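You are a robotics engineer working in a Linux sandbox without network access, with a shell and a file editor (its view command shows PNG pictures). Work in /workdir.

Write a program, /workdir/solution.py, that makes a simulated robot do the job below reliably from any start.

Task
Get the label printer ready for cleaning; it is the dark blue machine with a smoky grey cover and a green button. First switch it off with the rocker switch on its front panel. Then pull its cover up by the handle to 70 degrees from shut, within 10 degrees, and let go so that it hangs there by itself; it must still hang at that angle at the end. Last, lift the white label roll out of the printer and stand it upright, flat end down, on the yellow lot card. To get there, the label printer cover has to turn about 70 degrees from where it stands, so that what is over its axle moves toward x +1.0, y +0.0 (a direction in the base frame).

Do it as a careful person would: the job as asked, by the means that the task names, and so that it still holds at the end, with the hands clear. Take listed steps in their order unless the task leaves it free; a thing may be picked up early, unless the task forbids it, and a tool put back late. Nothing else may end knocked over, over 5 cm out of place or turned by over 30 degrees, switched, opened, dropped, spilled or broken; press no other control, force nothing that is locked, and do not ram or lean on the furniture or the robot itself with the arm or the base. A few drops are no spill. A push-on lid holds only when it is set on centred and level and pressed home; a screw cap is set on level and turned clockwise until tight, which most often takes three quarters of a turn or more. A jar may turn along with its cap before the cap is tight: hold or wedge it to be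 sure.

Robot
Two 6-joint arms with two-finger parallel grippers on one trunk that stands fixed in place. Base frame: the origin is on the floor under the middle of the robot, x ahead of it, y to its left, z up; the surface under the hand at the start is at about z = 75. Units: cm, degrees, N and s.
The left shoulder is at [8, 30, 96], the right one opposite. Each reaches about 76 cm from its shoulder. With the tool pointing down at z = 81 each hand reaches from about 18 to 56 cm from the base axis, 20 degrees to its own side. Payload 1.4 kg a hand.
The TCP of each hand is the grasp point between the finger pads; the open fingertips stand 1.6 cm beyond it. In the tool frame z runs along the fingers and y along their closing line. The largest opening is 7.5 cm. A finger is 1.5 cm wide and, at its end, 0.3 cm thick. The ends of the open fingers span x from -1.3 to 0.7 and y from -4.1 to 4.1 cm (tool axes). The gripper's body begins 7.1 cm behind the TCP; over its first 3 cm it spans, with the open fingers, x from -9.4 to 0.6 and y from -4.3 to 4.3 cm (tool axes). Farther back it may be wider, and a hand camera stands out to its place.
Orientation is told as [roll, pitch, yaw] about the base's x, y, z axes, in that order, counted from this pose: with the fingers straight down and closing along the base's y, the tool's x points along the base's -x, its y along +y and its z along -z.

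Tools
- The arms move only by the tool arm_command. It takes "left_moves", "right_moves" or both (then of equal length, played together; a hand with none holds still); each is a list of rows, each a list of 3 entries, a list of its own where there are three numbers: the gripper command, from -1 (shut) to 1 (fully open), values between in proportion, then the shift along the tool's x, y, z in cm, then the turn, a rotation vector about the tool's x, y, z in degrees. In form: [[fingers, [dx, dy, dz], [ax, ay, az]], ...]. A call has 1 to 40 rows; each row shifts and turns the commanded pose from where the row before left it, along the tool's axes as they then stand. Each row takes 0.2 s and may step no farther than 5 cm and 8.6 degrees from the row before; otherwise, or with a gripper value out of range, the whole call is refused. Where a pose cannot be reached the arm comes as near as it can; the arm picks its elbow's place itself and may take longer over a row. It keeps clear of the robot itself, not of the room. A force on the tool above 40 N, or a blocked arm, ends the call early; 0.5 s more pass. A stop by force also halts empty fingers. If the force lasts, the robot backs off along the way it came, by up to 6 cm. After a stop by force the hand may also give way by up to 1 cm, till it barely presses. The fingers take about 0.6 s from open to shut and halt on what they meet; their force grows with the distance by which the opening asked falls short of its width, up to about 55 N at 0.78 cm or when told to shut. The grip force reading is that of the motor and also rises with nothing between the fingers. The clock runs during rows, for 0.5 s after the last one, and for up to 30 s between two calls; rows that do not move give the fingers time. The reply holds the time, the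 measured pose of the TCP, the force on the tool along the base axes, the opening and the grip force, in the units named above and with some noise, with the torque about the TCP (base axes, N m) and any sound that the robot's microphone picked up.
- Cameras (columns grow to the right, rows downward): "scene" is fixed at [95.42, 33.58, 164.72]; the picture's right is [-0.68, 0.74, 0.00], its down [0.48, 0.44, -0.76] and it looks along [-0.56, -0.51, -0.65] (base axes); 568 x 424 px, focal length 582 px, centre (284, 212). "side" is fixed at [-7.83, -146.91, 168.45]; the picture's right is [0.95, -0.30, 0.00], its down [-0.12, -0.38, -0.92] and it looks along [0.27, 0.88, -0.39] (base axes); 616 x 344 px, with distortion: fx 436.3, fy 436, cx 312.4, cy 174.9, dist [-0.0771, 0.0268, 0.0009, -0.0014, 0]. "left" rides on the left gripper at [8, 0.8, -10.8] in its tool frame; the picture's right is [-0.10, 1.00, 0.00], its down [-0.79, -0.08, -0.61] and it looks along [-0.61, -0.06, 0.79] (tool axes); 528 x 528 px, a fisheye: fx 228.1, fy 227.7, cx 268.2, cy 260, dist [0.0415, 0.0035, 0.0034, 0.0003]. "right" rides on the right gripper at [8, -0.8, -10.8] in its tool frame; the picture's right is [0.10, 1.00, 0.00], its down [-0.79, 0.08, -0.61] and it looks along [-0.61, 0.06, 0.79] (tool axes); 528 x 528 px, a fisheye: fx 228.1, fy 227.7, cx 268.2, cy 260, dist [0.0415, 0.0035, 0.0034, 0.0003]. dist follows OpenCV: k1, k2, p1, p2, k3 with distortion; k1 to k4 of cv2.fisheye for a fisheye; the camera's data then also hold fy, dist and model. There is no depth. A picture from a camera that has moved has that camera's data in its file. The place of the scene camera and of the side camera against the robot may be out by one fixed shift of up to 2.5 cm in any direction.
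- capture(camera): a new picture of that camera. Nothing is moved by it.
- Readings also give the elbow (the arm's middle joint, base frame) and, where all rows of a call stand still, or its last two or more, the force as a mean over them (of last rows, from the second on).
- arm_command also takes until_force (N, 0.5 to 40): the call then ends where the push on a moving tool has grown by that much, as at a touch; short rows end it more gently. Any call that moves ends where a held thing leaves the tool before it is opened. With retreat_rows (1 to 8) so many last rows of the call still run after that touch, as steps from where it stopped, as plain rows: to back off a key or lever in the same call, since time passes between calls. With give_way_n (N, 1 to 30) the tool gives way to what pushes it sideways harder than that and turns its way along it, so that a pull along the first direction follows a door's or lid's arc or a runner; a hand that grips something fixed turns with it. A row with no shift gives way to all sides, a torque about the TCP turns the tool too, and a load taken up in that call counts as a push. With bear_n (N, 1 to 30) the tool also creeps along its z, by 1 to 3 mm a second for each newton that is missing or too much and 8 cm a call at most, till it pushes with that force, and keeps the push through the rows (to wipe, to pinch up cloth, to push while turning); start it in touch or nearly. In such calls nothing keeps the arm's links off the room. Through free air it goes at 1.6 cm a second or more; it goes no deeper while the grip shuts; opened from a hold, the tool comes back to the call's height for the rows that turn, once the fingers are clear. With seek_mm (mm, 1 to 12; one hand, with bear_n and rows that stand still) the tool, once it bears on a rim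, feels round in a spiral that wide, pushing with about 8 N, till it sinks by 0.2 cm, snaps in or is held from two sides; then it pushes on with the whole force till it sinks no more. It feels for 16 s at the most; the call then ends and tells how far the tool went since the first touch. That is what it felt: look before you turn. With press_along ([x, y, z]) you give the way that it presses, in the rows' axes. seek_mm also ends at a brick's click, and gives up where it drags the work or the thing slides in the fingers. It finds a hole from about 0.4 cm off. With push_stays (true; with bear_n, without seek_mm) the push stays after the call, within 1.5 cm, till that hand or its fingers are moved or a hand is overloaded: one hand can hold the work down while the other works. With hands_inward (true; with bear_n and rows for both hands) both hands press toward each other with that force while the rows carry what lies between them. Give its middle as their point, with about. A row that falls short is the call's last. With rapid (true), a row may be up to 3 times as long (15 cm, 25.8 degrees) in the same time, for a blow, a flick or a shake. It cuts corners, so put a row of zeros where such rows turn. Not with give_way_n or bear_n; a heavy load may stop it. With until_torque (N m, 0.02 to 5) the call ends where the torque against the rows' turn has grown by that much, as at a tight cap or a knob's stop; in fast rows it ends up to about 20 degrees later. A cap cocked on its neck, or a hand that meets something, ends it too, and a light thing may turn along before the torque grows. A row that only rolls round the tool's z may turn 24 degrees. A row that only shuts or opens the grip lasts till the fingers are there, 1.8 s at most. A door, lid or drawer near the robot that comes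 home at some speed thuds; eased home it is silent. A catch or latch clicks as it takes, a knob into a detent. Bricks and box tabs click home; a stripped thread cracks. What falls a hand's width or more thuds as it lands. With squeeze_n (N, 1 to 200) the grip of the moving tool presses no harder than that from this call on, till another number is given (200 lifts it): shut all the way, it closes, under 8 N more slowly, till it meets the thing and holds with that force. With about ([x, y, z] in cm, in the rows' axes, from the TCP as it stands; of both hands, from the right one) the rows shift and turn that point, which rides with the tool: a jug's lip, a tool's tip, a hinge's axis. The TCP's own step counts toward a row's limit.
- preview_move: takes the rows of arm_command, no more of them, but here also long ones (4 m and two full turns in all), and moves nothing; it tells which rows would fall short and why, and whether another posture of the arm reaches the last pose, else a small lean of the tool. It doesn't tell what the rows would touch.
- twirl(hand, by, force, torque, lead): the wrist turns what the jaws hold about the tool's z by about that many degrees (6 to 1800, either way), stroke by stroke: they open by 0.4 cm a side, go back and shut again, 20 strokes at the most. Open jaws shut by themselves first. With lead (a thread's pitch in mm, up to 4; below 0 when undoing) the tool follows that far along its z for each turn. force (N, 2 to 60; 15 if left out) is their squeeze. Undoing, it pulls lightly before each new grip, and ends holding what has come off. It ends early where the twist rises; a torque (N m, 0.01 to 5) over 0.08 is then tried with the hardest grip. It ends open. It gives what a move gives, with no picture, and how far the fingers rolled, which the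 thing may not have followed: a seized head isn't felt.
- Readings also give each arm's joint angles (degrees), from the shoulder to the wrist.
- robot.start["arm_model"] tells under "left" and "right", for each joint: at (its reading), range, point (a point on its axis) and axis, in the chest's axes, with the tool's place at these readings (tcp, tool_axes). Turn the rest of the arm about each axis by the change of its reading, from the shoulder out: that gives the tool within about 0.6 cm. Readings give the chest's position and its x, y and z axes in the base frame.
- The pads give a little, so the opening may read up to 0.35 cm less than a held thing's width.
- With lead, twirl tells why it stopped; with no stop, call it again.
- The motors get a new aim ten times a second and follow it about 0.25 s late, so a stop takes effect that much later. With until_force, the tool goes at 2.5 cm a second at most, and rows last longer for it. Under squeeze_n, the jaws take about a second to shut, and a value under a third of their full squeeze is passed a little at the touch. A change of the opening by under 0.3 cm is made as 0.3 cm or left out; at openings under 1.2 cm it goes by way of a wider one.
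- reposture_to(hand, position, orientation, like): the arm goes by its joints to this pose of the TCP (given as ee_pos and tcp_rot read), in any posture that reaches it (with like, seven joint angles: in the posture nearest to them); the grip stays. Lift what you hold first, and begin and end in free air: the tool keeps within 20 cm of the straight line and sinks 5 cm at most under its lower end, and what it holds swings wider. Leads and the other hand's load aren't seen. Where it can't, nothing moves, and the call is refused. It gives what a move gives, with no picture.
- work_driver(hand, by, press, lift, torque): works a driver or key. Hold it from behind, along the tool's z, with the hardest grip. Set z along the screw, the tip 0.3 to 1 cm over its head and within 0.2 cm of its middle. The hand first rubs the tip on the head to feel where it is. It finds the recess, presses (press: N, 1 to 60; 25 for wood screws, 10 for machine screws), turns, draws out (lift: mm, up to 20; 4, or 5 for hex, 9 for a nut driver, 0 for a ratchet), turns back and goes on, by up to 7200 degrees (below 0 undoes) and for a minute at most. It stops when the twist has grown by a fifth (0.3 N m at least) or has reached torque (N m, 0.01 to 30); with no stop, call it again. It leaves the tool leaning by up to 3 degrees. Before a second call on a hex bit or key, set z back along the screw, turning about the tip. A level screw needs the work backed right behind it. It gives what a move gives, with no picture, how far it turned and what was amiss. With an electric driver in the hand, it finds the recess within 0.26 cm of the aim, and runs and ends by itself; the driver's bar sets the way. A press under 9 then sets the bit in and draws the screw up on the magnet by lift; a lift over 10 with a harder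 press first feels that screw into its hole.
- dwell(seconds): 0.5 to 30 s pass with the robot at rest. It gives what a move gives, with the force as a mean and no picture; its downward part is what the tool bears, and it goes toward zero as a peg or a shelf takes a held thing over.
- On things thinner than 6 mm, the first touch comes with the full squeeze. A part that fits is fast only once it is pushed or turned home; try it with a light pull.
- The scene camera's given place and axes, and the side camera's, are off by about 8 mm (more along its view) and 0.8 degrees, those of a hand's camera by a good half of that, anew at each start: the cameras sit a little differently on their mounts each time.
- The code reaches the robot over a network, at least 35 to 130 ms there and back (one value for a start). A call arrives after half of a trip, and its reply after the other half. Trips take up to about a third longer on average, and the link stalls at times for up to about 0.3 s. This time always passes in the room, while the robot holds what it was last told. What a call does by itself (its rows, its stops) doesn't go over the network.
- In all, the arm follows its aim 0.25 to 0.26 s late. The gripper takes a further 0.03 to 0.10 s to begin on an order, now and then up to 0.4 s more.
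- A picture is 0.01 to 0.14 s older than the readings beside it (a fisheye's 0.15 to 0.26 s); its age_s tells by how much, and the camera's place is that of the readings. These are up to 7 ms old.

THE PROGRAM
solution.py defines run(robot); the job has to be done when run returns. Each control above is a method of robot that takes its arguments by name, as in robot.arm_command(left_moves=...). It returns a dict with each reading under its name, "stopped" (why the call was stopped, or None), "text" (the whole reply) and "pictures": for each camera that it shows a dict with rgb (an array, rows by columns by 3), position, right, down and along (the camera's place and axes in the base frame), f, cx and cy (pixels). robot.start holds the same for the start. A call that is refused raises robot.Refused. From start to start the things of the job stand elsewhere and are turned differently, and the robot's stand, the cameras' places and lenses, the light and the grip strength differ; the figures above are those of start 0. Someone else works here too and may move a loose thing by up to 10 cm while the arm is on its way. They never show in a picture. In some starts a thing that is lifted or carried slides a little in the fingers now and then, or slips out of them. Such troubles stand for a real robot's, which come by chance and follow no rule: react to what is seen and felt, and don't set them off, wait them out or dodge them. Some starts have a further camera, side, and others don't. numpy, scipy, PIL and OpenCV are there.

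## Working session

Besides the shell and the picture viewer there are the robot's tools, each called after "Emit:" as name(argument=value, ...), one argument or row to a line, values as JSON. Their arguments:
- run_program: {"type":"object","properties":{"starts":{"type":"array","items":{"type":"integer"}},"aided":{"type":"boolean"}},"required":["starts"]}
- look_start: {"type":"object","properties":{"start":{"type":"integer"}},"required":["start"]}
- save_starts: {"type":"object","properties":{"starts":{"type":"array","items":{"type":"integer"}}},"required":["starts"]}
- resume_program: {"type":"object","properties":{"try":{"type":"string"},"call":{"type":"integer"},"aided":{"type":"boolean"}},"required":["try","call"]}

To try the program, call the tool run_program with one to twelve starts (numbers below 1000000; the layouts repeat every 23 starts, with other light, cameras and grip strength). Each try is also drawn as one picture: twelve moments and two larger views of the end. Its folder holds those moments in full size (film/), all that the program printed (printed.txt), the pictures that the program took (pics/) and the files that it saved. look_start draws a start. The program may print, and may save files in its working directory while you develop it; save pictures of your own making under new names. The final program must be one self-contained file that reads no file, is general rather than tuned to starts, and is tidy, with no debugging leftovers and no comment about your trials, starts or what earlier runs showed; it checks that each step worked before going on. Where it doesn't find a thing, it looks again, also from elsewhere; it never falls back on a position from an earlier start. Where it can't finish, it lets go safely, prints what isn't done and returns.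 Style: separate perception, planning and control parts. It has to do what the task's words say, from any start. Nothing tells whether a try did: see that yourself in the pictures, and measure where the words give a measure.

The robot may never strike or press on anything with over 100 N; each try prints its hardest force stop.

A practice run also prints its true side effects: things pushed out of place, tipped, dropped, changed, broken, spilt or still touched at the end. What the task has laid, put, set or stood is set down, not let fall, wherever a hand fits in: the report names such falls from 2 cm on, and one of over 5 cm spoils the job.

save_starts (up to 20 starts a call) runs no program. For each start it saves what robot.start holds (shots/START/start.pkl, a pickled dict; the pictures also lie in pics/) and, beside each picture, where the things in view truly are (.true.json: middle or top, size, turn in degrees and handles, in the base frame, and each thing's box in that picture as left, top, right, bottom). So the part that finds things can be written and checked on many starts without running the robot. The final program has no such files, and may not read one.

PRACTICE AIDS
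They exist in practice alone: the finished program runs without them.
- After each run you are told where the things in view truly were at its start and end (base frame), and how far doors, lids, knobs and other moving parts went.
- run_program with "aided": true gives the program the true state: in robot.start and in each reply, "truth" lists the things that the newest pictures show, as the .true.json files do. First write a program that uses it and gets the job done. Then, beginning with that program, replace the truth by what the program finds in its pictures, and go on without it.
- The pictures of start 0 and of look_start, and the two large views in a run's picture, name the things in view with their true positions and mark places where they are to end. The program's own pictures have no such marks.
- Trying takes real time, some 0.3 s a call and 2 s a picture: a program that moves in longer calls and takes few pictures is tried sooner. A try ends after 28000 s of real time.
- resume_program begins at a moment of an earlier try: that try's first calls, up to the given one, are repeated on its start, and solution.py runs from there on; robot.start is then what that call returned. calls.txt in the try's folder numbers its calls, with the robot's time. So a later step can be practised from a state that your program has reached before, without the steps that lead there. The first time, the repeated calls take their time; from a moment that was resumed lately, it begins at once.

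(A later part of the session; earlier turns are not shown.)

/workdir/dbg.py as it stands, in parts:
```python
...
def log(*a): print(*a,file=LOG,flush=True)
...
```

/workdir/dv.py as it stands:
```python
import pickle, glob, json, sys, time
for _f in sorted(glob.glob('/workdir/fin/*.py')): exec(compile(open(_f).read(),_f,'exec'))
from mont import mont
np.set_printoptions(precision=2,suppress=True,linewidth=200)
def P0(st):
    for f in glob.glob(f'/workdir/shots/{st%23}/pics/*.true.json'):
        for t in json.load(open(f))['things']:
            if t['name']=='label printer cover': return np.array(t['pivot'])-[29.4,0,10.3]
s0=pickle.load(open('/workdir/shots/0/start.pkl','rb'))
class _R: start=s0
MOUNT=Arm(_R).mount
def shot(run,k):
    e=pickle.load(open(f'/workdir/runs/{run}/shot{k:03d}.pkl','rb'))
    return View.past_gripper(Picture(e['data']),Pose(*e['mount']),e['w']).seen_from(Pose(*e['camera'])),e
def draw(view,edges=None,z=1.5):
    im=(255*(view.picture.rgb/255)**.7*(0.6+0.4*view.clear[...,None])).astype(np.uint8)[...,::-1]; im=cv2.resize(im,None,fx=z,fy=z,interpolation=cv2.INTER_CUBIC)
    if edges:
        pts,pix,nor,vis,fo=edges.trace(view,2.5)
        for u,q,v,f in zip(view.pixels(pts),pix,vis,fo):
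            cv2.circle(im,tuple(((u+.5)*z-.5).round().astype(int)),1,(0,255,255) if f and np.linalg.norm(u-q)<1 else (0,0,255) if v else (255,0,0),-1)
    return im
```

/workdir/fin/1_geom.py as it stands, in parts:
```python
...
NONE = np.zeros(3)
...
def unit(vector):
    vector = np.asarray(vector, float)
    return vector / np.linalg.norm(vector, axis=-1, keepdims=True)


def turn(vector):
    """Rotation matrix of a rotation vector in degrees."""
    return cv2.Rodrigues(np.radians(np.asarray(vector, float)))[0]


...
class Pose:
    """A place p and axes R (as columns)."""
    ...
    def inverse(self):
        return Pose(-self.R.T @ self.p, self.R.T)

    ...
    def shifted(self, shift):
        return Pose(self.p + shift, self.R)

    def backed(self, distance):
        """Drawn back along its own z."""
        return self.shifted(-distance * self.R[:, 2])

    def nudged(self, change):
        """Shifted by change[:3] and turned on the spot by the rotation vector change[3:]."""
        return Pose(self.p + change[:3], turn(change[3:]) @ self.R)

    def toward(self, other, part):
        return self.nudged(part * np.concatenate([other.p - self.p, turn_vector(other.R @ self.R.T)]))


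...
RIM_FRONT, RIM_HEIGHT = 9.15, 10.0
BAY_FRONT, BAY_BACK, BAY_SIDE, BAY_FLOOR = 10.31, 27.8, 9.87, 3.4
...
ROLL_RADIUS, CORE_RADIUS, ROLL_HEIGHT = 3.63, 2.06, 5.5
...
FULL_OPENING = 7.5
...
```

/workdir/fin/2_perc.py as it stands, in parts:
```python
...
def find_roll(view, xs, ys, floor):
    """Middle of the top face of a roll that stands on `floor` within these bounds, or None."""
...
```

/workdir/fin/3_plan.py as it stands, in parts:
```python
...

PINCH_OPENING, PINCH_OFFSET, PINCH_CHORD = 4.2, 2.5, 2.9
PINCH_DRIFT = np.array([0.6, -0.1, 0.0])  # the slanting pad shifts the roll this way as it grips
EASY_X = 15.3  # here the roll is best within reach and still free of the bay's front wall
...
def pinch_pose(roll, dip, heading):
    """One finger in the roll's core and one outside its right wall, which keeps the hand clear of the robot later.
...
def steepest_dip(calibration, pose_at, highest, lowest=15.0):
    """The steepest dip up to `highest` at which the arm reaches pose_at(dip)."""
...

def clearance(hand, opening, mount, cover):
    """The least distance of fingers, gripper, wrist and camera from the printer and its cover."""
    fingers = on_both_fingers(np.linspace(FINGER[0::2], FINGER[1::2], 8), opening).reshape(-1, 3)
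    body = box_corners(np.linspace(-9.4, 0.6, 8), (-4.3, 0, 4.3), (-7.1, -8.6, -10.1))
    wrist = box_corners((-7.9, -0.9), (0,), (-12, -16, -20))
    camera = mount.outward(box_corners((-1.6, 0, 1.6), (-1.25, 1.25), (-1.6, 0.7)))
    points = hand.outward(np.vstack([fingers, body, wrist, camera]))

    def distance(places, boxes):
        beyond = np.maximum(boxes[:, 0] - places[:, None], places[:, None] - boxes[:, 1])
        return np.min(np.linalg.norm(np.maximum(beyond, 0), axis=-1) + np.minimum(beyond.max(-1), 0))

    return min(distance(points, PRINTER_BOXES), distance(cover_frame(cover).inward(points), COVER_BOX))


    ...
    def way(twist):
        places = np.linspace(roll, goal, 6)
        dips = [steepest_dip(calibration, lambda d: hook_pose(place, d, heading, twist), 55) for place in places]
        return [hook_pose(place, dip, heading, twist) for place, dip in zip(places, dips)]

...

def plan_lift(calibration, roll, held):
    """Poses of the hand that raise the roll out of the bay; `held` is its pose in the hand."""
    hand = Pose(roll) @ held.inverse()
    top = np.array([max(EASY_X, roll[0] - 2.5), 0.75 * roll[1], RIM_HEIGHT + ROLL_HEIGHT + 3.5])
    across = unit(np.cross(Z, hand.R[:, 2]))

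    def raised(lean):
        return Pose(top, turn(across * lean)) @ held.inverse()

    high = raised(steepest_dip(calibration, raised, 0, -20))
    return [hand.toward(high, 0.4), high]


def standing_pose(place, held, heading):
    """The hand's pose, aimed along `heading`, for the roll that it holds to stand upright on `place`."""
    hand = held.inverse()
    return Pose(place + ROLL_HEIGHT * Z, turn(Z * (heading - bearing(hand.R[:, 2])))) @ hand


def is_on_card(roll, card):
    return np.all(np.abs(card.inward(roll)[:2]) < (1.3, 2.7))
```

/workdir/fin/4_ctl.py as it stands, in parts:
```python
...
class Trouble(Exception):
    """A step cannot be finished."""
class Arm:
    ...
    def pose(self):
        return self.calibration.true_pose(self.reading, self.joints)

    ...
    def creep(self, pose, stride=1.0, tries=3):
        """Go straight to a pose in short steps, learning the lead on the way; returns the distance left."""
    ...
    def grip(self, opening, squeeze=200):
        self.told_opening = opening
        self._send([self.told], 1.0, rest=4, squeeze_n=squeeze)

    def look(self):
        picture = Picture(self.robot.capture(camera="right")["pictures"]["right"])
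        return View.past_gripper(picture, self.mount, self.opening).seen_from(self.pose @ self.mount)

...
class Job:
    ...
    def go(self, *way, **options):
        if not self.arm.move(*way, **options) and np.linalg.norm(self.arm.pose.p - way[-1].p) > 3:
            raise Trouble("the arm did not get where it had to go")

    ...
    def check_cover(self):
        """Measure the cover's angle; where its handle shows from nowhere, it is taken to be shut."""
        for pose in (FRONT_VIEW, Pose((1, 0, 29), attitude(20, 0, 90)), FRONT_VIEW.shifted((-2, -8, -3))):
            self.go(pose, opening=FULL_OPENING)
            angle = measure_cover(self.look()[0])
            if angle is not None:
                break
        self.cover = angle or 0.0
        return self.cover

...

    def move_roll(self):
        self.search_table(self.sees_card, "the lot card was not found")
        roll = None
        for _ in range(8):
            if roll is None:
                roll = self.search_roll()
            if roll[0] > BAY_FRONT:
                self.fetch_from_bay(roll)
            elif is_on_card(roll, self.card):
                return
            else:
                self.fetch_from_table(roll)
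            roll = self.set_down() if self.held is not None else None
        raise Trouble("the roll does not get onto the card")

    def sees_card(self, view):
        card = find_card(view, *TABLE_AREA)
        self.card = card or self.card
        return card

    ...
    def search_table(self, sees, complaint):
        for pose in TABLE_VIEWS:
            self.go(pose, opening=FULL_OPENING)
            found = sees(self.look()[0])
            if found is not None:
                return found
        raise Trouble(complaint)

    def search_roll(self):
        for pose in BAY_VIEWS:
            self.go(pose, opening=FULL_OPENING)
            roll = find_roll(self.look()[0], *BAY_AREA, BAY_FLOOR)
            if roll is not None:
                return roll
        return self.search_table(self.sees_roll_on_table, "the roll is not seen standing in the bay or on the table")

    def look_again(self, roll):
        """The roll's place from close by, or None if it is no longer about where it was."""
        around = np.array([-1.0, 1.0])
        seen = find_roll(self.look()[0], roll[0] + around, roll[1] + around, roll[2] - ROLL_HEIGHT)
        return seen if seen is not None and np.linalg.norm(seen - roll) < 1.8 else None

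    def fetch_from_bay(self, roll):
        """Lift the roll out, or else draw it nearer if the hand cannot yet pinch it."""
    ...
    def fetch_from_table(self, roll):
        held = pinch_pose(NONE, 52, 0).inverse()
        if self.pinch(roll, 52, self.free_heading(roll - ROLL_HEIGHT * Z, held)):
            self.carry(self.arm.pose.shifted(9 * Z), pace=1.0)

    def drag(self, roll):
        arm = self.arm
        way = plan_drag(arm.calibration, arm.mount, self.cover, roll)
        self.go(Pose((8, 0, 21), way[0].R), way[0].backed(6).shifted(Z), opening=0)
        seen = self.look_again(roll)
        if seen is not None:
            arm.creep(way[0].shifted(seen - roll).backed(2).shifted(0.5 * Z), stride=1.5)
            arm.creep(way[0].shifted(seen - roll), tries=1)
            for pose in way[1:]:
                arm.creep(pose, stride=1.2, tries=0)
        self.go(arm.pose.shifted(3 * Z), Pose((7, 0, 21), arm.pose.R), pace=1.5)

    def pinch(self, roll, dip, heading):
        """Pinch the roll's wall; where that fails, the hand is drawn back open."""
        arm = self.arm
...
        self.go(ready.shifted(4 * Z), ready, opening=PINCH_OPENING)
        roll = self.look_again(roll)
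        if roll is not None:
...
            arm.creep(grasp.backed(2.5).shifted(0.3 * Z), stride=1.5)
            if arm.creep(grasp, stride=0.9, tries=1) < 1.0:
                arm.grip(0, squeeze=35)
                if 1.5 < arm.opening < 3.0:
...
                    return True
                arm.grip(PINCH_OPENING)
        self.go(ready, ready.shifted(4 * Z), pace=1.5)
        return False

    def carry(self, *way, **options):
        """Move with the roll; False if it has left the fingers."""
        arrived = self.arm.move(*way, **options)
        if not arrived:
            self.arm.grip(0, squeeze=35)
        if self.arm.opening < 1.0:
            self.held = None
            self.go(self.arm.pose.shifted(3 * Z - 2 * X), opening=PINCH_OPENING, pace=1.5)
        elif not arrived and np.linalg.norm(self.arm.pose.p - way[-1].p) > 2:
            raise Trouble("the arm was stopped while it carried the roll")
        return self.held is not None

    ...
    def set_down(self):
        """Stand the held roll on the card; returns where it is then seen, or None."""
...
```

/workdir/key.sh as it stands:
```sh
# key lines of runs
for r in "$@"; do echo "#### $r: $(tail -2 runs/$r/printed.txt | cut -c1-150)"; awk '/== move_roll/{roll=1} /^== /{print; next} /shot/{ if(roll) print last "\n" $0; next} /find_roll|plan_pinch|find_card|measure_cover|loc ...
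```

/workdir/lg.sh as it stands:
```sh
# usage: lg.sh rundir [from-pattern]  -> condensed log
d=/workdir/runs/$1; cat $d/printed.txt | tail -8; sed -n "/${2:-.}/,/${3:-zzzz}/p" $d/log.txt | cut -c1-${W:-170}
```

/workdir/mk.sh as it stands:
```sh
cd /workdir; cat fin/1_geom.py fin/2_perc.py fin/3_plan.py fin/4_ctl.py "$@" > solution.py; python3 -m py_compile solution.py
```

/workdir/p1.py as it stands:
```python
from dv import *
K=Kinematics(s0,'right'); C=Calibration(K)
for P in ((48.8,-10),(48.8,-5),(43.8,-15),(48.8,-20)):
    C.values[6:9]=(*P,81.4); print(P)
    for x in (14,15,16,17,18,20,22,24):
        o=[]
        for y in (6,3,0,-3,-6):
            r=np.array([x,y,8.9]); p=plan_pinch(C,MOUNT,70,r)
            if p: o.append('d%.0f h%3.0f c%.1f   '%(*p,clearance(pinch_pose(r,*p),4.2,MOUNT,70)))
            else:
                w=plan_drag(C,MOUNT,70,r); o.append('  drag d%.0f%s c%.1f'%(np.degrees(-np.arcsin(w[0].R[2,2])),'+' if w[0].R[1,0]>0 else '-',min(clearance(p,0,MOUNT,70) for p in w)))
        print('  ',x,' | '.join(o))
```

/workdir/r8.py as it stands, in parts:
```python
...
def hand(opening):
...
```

```bash
cd /workdir; W=200 bash lg.sh 019_start6 "== move_roll" | grep -v "^t 1[01][0-9]\.[0-9] .*w 0.0  $" | tail -32; for r in 019_start5 019_start10; do bash key.sh $r | grep -v "^t\|find_card"| sed -n '/move_roll/,$p'; done
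```

```text
t 85.7 at [-12.11  -0.06  18.08] dip 87 h 7 lag [-0.1 -0.1  0.1] F [-4 -1 -1] w 7.48  
  shot 8 switch -0.0  cover 70.4 roll [23.3  -5.2   8.85] 0 card [-19.8   3.   -6.4] 0
     locate [0.48 0.36 0.63] [-1.1  0.6 -0.6]
     find_card -> P[-19.99   3.15  -6.29]/[0. 0. 5.]
== search_roll
t 88.0 at [ 3.86  0.11 22.44] dip 53 h 1 lag [-0.1  0.1  0.4] F [2 1 2] w 7.48  
  shot 9 switch -0.0  cover 70.4 roll [23.3  -5.2   8.85] 0 card [-19.8   3.   -6.4] 0
     locate [-0.42 -0.14 -0.15] [ 0.  -0.2  0.5]
     find_roll -> [23.3  -5.32  8.89]
     plan_pinch -> None
== drag [23.3  -5.32  8.89]
t 93.7 at [18.79 -5.91 15.3 ] dip 47 h 12 lag [-0.3  0.   0.6] F [-4 -1  0] w 0.0  
  shot 10 switch -0.0  cover 70.4 roll [23.3  -5.2   8.85] 0 card [-19.8   3.   -6.4] 0
     locate None
     find_roll -> [23.36 -4.92  9.19]
t 95.4 at [19.55 -5.68 14.36] dip 47 h 12 lag [-0.2  0.   0.5] F [-7 -2 -2] w 0.0  
t 96.6 at [20.29 -5.41 13.36] dip 47 h 12 lag [-0.2  0.   0.5] F [-8 -4 -2] w 0.0  
t 97.8 at [21.18 -5.14 12.62] dip 47 h 12 lag [-0.   0.1  0.6] F [-8 -2 -1] w 0.0  
t 99.0 at [21.83 -4.95 11.67] dip 47 h 12 lag [-0.   0.1  0.7] F [-9 -2  0] w 0.0  
t 121.1 at [ 7.35 -0.02 20.55] dip 50 h 11 lag [ 0.4 -0.  -0.4] F [5 3 2] w 0.0  
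== search_roll
t 124.9 at [ 4.01  0.2  21.49] dip 53 h 0 lag [ 0.   0.2 -0.5] F [-1  0 -1] w 7.5  
  shot 11 switch -0.0  cover 70.4 roll [16.    0.1   8.85] 0 card [-19.8   3.   -6.4] 0
     locate [-0.05 -0.   -0.06] [-0.  -0.1  0. ]
     find_roll -> [15.88  0.06  8.92]
     plan_pinch -> (53.39 2.40)
== pinch [15.88  0.06  8.92] 53.39 2.40
t 126.7 at [12.01 -2.49 18.61] dip 52 h 3 lag [0. 0. 0.] F [-2  0  0] w 4.2  ["right hand out of reach, approached as far as the arm can: row 4 (row 4: the arm can't take that pose from this posture; 
== let_go
t 127.7 at [12.01 -2.51 18.61] dip 52 h 3 lag [-0. -0. -0.] F [-1  0  0] w 4.2  
t 129.3 at [12.01 -2.52 18.6 ] dip 52 h 3 lag [-0. -0. -0.] F [-2  0  0] w 4.2  
t 131.1 at [ 9.08 -3.01 21.39] dip 54 h 3 lag [ 0.1 -0.3 -1.2] F [ 0 -1 -2] w 4.2  
== move_roll
  shot 8  cover 68.5 roll [16.8  -3.1   8.85] 0 card [-19.8   3.   -6.4] 0
== search_roll
  shot 9  cover 68.5 roll [16.8  -3.1   8.85] 0 card [-19.8   3.   -6.4] 0
     find_roll -> [16.84 -3.12  8.82]
     plan_pinch -> None
== drag [16.84 -3.12  8.82]
  shot 10  cover 68.5 roll [16.8  -3.1   8.85] 0 card [-19.8   3.   -6.4] 0
     find_roll -> [16.8  -3.05  8.9 ]
== search_roll
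  shot 11  cover 68.5 roll [19.3   5.8   8.85] 0 card [-19.8   3.   -6.4] 0
     find_roll -> [19.49  5.79  8.71]
     plan_pinch -> None
== drag [19.49  5.79  8.71]
  shot 12  cover 68.5 roll [19.3   5.8   8.85] 0 card [-19.8   3.   -6.4] 0
     locate None
     find_roll -> [19.32  6.03  8.6 ]
== search_roll
  shot 13  cover 68.5 roll [15.4  -0.4   8.85] 0 card [-19.8   3.   -6.4] 0
     find_roll -> [15.43 -0.4   8.83]
     plan_pinch -> (54 10.05)
== pinch [15.43 -0.4   8.83] 54 10.05
  shot 14  cover 68.5 roll [15.4  -0.4   8.85] 0 card [-19.8   3.   -6.4] 0
     locate None
     find_roll -> [15.44 -0.33  9.03]
== set_down
== hover 9
  shot 15  cover 68.5 roll [-20.3    2.3    7.95] 4 card [-19.8   3.   -6.4] 0
== release_roll 4.50
  shot 16  cover 68.5 roll [-19.8    3.1   -0.85] 0 card [-19.9   2.9  -6.4] 0
     find_roll -> [-19.95   3.25  -0.88]
== raise_cover
  shot 17  cover 68.5 card [-19.9   2.9  -6.4] 0
     measure_cover -> 69.00
== move_roll
  shot 8  cover 68.8 roll [16.1   6.    8.85] 0 card [-19.8   3.   -6.4] 0
== search_roll
  shot 9  cover 68.8 roll [16.1   6.    8.85] 0 card [-19.8   3.   -6.4] 0
     find_roll -> [15.99  6.01  8.86]
     plan_pinch -> (43.64 3.95)
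== pinch [15.99  6.01  8.86] 43.64 3.95
  shot 10  cover 68.8 roll [16.1   6.    8.85] 0 card [-19.8   3.   -6.4] 0
     locate None
     find_roll -> [15.93  6.31  9.04]
== search_roll
  shot 11  cover 68.8 roll [16.9   1.    8.85] 0 card [-19.8   3.   -6.4] 0
     find_roll -> [16.81  0.99  8.9 ]
     plan_pinch -> (46.69 -0.64)
== pinch [16.81  0.99  8.9 ] 46.69 -0.64
  shot 12  cover 68.8 roll [16.9   1.    8.85] 0 card [-19.8   3.   -6.4] 0
     locate None
     find_roll -> [16.8   0.92  8.93]
== search_roll
  shot 13  cover 68.8 roll [16.1   0.8   8.85] 0 card [-19.8   3.   -6.4] 0
     find_roll -> [15.94  0.74  8.94]
     plan_pinch -> (49.12 -0.49)
== pinch [15.94  0.74  8.94] 49.12 -0.49
  shot 14  cover 68.8 roll [16.5  -6.    8.85] 0 card [-19.8   3.   -6.4] 0
     locate None
     find_roll -> None
== search_roll
  shot 15  cover 68.8 roll [16.5  -6.    8.85] 0 card [-19.8   3.   -6.4] 0
     find_roll -> [16.4  -6.07  8.97]
     plan_pinch -> None
== drag [16.4  -6.07  8.97]
  shot 16  cover 68.8 roll [16.5  -6.    8.85] 0 card [-19.8   3.   -6.4] 0
     locate None
     find_roll -> [16.41 -6.01  9.04]
== search_roll
  shot 17  cover 68.8 roll [15.6  -0.3   8.85] 0 card [-19.8   3.   -6.4] 0
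     find_roll -> [15.42 -0.28  9.  ]
     plan_pinch -> (51.56 -0.88)
== pinch [15.42 -0.28  9.  ] 51.56 -0.88
  shot 18  cover 68.8 roll [15.6  -0.3   8.85] 0 card [-19.8   3.   -6.4] 0
     find_roll -> [15.61 -0.45  8.88]
== set_down
== hover 9
  shot 19  cover 68.8 roll [-20.1    2.4    7.75] 8 card [-19.8   3.   -6.4] 0
== release_roll 4.50
  shot 20  cover 68.8 roll [-19.6    3.6   -0.85] 0 card [-19.6   3.3  -6.4] 0
     find_roll -> [-19.75   3.75  -0.46]
== raise_cover
  shot 21  cover 68.8 card [-19.6   3.3  -6.4] 0
     measure_cover -> 72.00
```

```bash
cd /workdir; W=260 bash lg.sh 019_start10 "== pinch .15.99" "shot 14" | sed -n '2,75p' | cut -c1-230 | sed 's/switch -0.0  cover//; s/card.*//' 
```

```text
== pinch [15.99  6.01  8.86] 43.64 3.95
t 96.2 at [11.42  3.5  12.55] dip 45 h 4 lag [-0.1  0.3 -1.3] F [6 5 1] w 4.17  
  shot 10  68.8 roll [16.1   6.    8.85] 0 
     locate None
     find_roll -> [15.93  6.31  9.04]
t 97.6 at [12.45  3.68 14.31] dip 43 h 4 lag [-0.   0.4  1. ] F [-8 -5 -2] w 4.17  
t 99.2 at [13.27  3.49 12.08] dip 43 h 4 lag [0.  0.2 0.7] F [6 4 3] w 4.17  
t 100.5 at [13.78  3.54 10.83] dip 44 h 4 lag [-0.3  0.2  0.4] F [-8 -4 -1] w 4.17  
t 101.5 at [14.11  3.74 10.96] dip 43 h 4 lag [-0.1  0.3  0.5] F [-8 -4 -1] w 4.17  
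t 102.7 at [14.64  3.82 10.59] dip 43 h 4 lag [-0.1  0.3  0.6] F [-8 -3 -1] w 4.17  
t 103.8 at [14.99  3.74  9.77] dip 43 h 4 lag [-0.1  0.2  0.4] F [-7 -3  0] w 4.17  
t 105.0 at [15.5   3.94  9.53] dip 43 h 4 lag [-0.   0.4  0.6] F [-8 -5 -1] w 4.17  
t 106.1 at [15.86  3.78  8.89] dip 43 h 4 lag [-0.   0.3  0.6] F [-4 -2 -1] w 4.17  
t 108.3 at [15.94  3.78  8.82] dip 43 h 4 lag [0.1 0.3 0.5] F [-4 -2  0] w 2.04  
t 111.2 at [14.62  2.74 16.26] dip 40 h 4 lag [0. 0. 0.] F [-13  -7  -4] w 0.09 stopped in row 11 (right hand): the held thing left the tool; the commanded pose is now the measured one ['stopped in row 11 (right hand): the held th
t 112.8 at [14.61  2.9  16.67] dip 40 h 5 lag [-0.   0.1  0.4] F [-7 -4 -1] w 0.09  
t 114.1 at [12.9   3.08 19.13] dip 40 h 5 lag [ 0.3  0.2 -0.5] F [5 1 1] w 4.23  
== search_roll
t 116.0 at [ 4.4   0.04 21.43] dip 53 h -0 lag [ 0.4  0.  -0.6] F [7 3 3] w 7.5  
  shot 11  68.8 roll [16.9   1.    8.85] 0 
     locate [ 0.1  -0.11 -0.03] [-0.4 -0.1 -0.5]
     find_roll -> [16.81  0.99  8.9 ]
     plan_pinch -> (46.69 -0.64)
== pinch [16.81  0.99  8.9 ] 46.69 -0.64
t 118.4 at [12.28 -1.2  12.87] dip 48 h -1 lag [-0.1  0.3 -1.1] F [9 5 2] w 4.2  
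  shot 12  68.8 roll [16.9   1.    8.85] 0 
     locate None
     find_roll -> [16.8   0.92  8.93]
t 119.8 at [13.24 -1.04 14.31] dip 46 h -0 lag [-0.1  0.5  1. ] F [-7 -3 -1] w 4.2  
t 121.4 at [14.09 -1.46 11.9 ] dip 46 h -0 lag [0.  0.4 0.6] F [5 3 3] w 4.2  
t 122.8 at [14.81 -1.59 11.2 ] dip 46 h -1 lag [-0.1  0.4  0.8] F [-3  0  1] w 4.2  
t 123.7 at [14.91 -1.55 11.05] dip 46 h -0 lag [0.  0.4 0.9] F [-4 -1  0] w 4.2  
t 124.7 at [14.89 -1.56 10.79] dip 46 h -0 lag [0.1 0.4 0.8] F [1 1 2] w 4.2  
t 125.8 at [15.3  -1.57  9.78] dip 46 h -0 lag [-0.1  0.4  0.5] F [-9 -4 -2] w 4.2  
t 127.0 at [16.13 -1.57  9.42] dip 45 h 0 lag [0.1 0.4 0.7] F [-8 -4 -1] w 4.2  
t 128.1 at [16.62 -1.58  8.64] dip 45 h -0 lag [0.1 0.4 0.7] F [-9 -3 -1] w 4.2  
t 131.7 at [16.73 -1.63  9.17] dip 45 h -0 lag [0.2 0.3 1.2] F [0 0 2] w 1.71  
t 134.3 at [15.58 -1.88 13.34] dip 45 h -1 lag [0. 0. 0.] F [-2 -2  0] w 0.0 stopped in row 8 (right hand): the held thing left the tool; the commanded pose is now the measured one ['stopped in row 8 (right hand): the held thing l
t 135.9 at [15.58 -1.9  13.35] dip 45 h -1 lag [ 0. -0.  0.] F [0 0 0] w 0.0  
t 137.2 at [13.72 -1.95 15.8 ] dip 45 h -0 lag [ 0.1 -0.  -0.5] F [8 4 2] w 4.23  
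== search_roll
t 138.8 at [ 4.14  0.13 21.41] dip 53 h 0 lag [ 0.2  0.1 -0.6] F [6 3 3] w 7.5  
  shot 13  68.8 roll [16.1   0.8   8.85] 0 
     locate [-0.   -0.06 -0.  ] [0.1 0.  0.1]
     find_roll -> [15.94  0.74  8.94]
     plan_pinch -> (49.12 -0.49)
== pinch [15.94  0.74  8.94] 49.12 -0.49
t 141.0 at [11.66 -1.53 13.47] dip 50 h -1 lag [-0.1  0.2 -0.6] F [8 5 2] w 4.2  
  shot 14  68.8 roll [16.5  -6.    8.85] 0 
```

```bash
cd /workdir; cat > gr.py <<'E'
import sys,re,glob,numpy as np
np.set_printoptions(precision=2,suppress=True)
def parse(l):
    m=re.match(r't ([\d.]+) at \[(.*?)\] dip (\S+) h (\S+) lag \[(.*?)\] F \[(.*?)\] w (\S+)',l)
    return m and dict(t=float(m[1]),p=np.array(m[2].split(),float),dip=int(m[3]),h=int(m[4]),w=float(m[7]),left='left the tool' in l)
for pat in sys.argv[1:]:
  for d in sorted(glob.glob(f'runs/{pat}*')):
    L=open(d+'/log.txt').read().split('\n')
    for i,l in enumerate(L):
        if not l.startswith('== pinch'): continue
        prev=None; roll=None; seen=None; o=None; ws=[]; tilt=''
        for k in L[i+1:]:
            if k.startswith(('== search','== release','== let')): break
            m=re.search(r'roll \[(.*?)\] (\S+)',k)
            if 'shot' in k and m:
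                if roll is None: roll=np.array(m[1].split(),float)
                else: tilt='tilt %s dz %.2f'%(m[2],float(m[1].split()[2])-prev['p'][2])
            m=re.search(r'find_roll -> \[(.*?)\]',k)
            if m: seen=np.array(m[1].split(),float)
            e=parse(k)
            if not e: continue
            if o is None and e['w']<3.5 and prev:
                h=np.radians(e['h']); R=np.array([[np.cos(h),np.sin(h),0],[-np.sin(h),np.cos(h),0],[0,0,1]])
                o='%-12s dip %d rel %s gripshift %s'%(d[5:],e['dip'],R@(prev['p']-seen),R@(e['p']-prev['p']))
            if o and len(ws)<4: ws.append('%.2f%s'%(e['w'],'!' if e['left'] else ''))
            prev=e
        if o: print(o,*ws,tilt)
E
python3 gr.py 017 019
```

```text
017_start0   dip 54 rel [-0.09  2.5  -0.6 ] gripshift [0.25 0.11 0.04] 2.05 2.05 1.95 1.82 tilt 9 dz 0.46
017_start1   dip 53 rel [-0.18  2.48 -0.53] gripshift [0.09 0.03 0.09] 2.00 2.00 1.89 1.84 tilt 2 dz 0.39
017_start16  dip 50 rel [-0.23 -2.44 -0.42] gripshift [ 0.2  -0.11 -0.23] 2.35 2.35 2.35 2.35 tilt 3 dz 1.41
017_start21  dip 54 rel [ 0.01 -2.45 -0.41] gripshift [-0.04 -0.09 -0.39] 2.06 2.06 2.02 2.02 tilt 4 dz 0.64
019_start10  dip 43 rel [-0.25 -2.52 -0.15] gripshift [ 0.08 -0.01 -0.07] 2.04 0.09! 0.09 4.23 
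019_start10  dip 45 rel [-0.18 -2.5  -0.29] gripshift [ 0.11 -0.05  0.53] 1.71 0.00! 0.00 4.23 
019_start10  dip 51 rel [-0.18 -2.44 -0.6 ] gripshift [0.08 0.1  0.41] 2.01 1.86 1.86 1.80 tilt 8 dz 0.33
019_start11  dip 54 rel [-0.03 -2.47 -0.6 ] gripshift [0.08 0.03 0.08] 1.96 1.96 1.96 1.96 tilt 1 dz 0.98
019_start3   dip 53 rel [-0.06 -2.46 -0.56] gripshift [0.22 0.08 0.05] 2.11 2.11 2.11 2.11 tilt 1 dz 0.71
019_start4   dip 54 rel [-0.13 -2.48 -0.6 ] gripshift [0.16 0.03 0.08] 2.05 2.05 2.05 2.05 tilt 1 dz 1.12
019_start5   dip 54 rel [-0.02 -2.46 -0.99] gripshift [-0.1  -0.12 -0.06] 2.28 2.09 2.09 2.09 tilt 4 dz 0.92
019_start7   dip 53 rel [ 0.14 -2.46 -0.57] gripshift [ 0.05 -0.01 -0.17] 2.26 2.26 2.26 2.25 tilt 2 dz 0.90
019_start8   dip 54 rel [-0.1  -2.44 -0.61] gripshift [ 0.13 -0.03  0.09] 2.00 2.00 2.00 2.00 tilt 1 dz 0.27
```

```bash
cd /workdir; python3 - <<'E'
s=open('fin/3_plan.py').read()
s=s.replace("PINCH_CHORD = 4.2, 2.5, 2.9","PINCH_CHORD = 4.2, 2.5, 3.2")
s=s.replace('''def clearance(hand''','''def within_reach(calibration, pose):
    """The pose, with the fingers raised as far toward level as it takes for the arm to reach it."""
    def leaned(lean):
        return pose.nudged(np.append(NONE, lean * unit(np.cross(Z, pose.R[:, 2]))))

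    return leaned(steepest_dip(calibration, leaned, 0, -20))


def clearance(hand''')
a=s.index("def plan_lift"); b=s.index("def standing_pose")
s=s[:a]+'''def plan_lift(calibration, roll, held):
    """Poses of the hand that raise the roll out of the bay; `held` is its pose in the hand."""
    top = np.array([max(EASY_X, roll[0] - 2.5), 0.75 * roll[1], RIM_HEIGHT + ROLL_HEIGHT + 3.5])
    high = within_reach(calibration, Pose(top) @ held.inverse())
    return [(Pose(roll) @ held.inverse()).toward(high, 0.4), high]


'''+s[b:]
open('fin/3_plan.py','w').write(s)
s=open('fin/4_ctl.py').read()
s=s.replace('''    def look(self):
        """A new view and whether''','''    def reach(self, *way, **options):
        """Go through poses that may lie at the limit of the arm's reach."""
        self.go(*(within_reach(self.arm.calibration, pose) for pose in way), **options)

    def look(self):
        """A new view and whether''')
a=s.index("    def move_roll"); b=s.index("    def sees_card")
s=s[:a]+'''    def move_roll(self):
        self.search_table(self.sees_card, "the lot card was not found")
        roll = None
        for _ in range(12):
            if roll is None:
                roll = self.search_roll()
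            if roll[0] > BAY_FRONT:
                self.fetch_from_bay(roll)
            else:
                self.fetch_from_table(roll)
            roll = self.set_down() if self.held is not None else None
            if roll is not None and is_on_card(roll, self.card):
                return
        raise Trouble("the roll does not get onto the card")

'''+s[b:]
s=s.replace('''            self.go(pose, opening=FULL_OPENING)
            roll = find_roll(''','''            self.reach(pose, opening=FULL_OPENING)
            roll = find_roll(''')
s=s.replace("self.go(Pose((8, 0, 21), way[0].R)","self.reach(Pose((8, 0, 21), way[0].R)")
s=s.replace("self.go(arm.pose.shifted(3 * Z), Pose((7, 0, 21)","self.reach(arm.pose.shifted(3 * Z), Pose((7, 0, 21)")
a=s.index("    def pinch(self"); b=s.index("    def carry")
s=s[:a]+'''    def pinch(self, roll, dip, heading):
        """Pinch the roll's wall; where that fails, the hand is drawn back open."""
        arm = self.arm
        ready = pinch_pose(roll, dip, heading).backed(6).shifted(Z)
        self.reach(ready.shifted(4 * Z), ready, opening=PINCH_OPENING)
        roll = self.look_again(roll)
        if roll is not None:
            grasp = pinch_pose(roll, dip, heading)
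            arm.creep(grasp.backed(2.5).shifted(0.3 * Z), stride=1.5)
            for least_opening in (1.9, 1.7):  # the deeper the finger sits in the core, the wider the grip
                if arm.creep(grasp, stride=0.9, tries=1) > 1.0:
                    break
                arm.grip(0, squeeze=35)
                if least_opening < arm.opening < 3.0:
                    self.held = grasp.inverse() @ Pose(roll + turn(Z * heading) @ PINCH_DRIFT)
                    return True
                arm.grip(PINCH_OPENING)
        self.reach(ready, ready.shifted(4 * Z), pace=1.5)
        return False

'''+s[b:]
s=s.replace("self.go(self.arm.pose.shifted(3 * Z - 2 * X), opening=PINCH_OPENING, pace=1.5)","self.reach(self.arm.pose.shifted(3 * Z - 2 * X), opening=PINCH_OPENING, pace=1.5)")
open('fin/4_ctl.py','w').write(s)
E
python3 p1.py | head -18; bash mk.sh dbg.py
```

```text
(48.8, -10)
   14   drag d55+ c1.1 |   drag d55+ c1.1 | d54 h 19 c1.1    |   drag d55+ c1.0 |   drag d55- c0.6
   15 d50 h 16 c1.8    | d52 h 14 c1.9    | d54 h 11 c2.0    |   drag d55+ c1.4 |   drag d55- c0.8
   16 d47 h  8 c1.9    | d50 h  5 c2.4    | d53 h  3 c2.6    |   drag d55+ c1.4 |   drag d55- c0.8
   17 d45 h  7 c1.6    | d48 h  5 c2.0    | d50 h -6 c2.3    |   drag d55+ c1.4 |   drag d55- c0.8
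   18   drag d51+ c1.5 | d45 h -3 c1.5    | d47 h -6 c1.8    |   drag d55+ c1.4 |   drag d55- c0.8
   20   drag d47+ c1.5 |   drag d50+ c1.4 |   drag d52+ c1.4 |   drag d54+ c1.4 |   drag d55- c0.9
   22   drag d42+ c1.5 |   drag d45+ c1.4 |   drag d48+ c1.4 |   drag d49+ c1.3 |   drag d51- c0.9
   24   drag d37+ c1.5 |   drag d40+ c1.0 |   drag d42+ c0.8 |   drag d44+ c0.8 |   drag d46- c0.9
(48.8, -5)
   14   drag d55+ c1.1 |   drag d55+ c1.1 | d53 h 16 c1.1    |   drag d55+ c1.0 |   drag d55- c0.4
   15 d44 h 12 c1.5    | d47 h 18 c1.7    | d50 h 15 c1.9    |   drag d55+ c1.4 |   drag d55- c0.8
   16   drag d51+ c1.6 | d45 h  9 c1.6    | d49 h  7 c2.2    |   drag d55+ c1.4 |   drag d55- c0.8
   17   drag d49+ c1.6 |   drag d52+ c1.5 | d46 h  7 c1.7    |   drag d55+ c1.4 |   drag d55- c0.8
   18   drag d46+ c1.2 |   drag d49+ c1.5 |   drag d53+ c1.5 |   drag d55+ c1.4 |   drag d55- c0.8
   20   drag d42+ c1.5 |   drag d45+ c1.3 |   drag d48+ c1.5 |   drag d51+ c1.4 |   drag d53- c0.8
   22   drag d37+ c1.5 |   drag d40+ c0.7 |   drag d43+ c0.9 |   drag d46+ c0.9 |   drag d48- c0.8
   24   drag d31+ c1.3 |   drag d35+ c0.4 |   drag d38- c0.8 |   drag d41- c0.8 |   drag d43- c0.8
```

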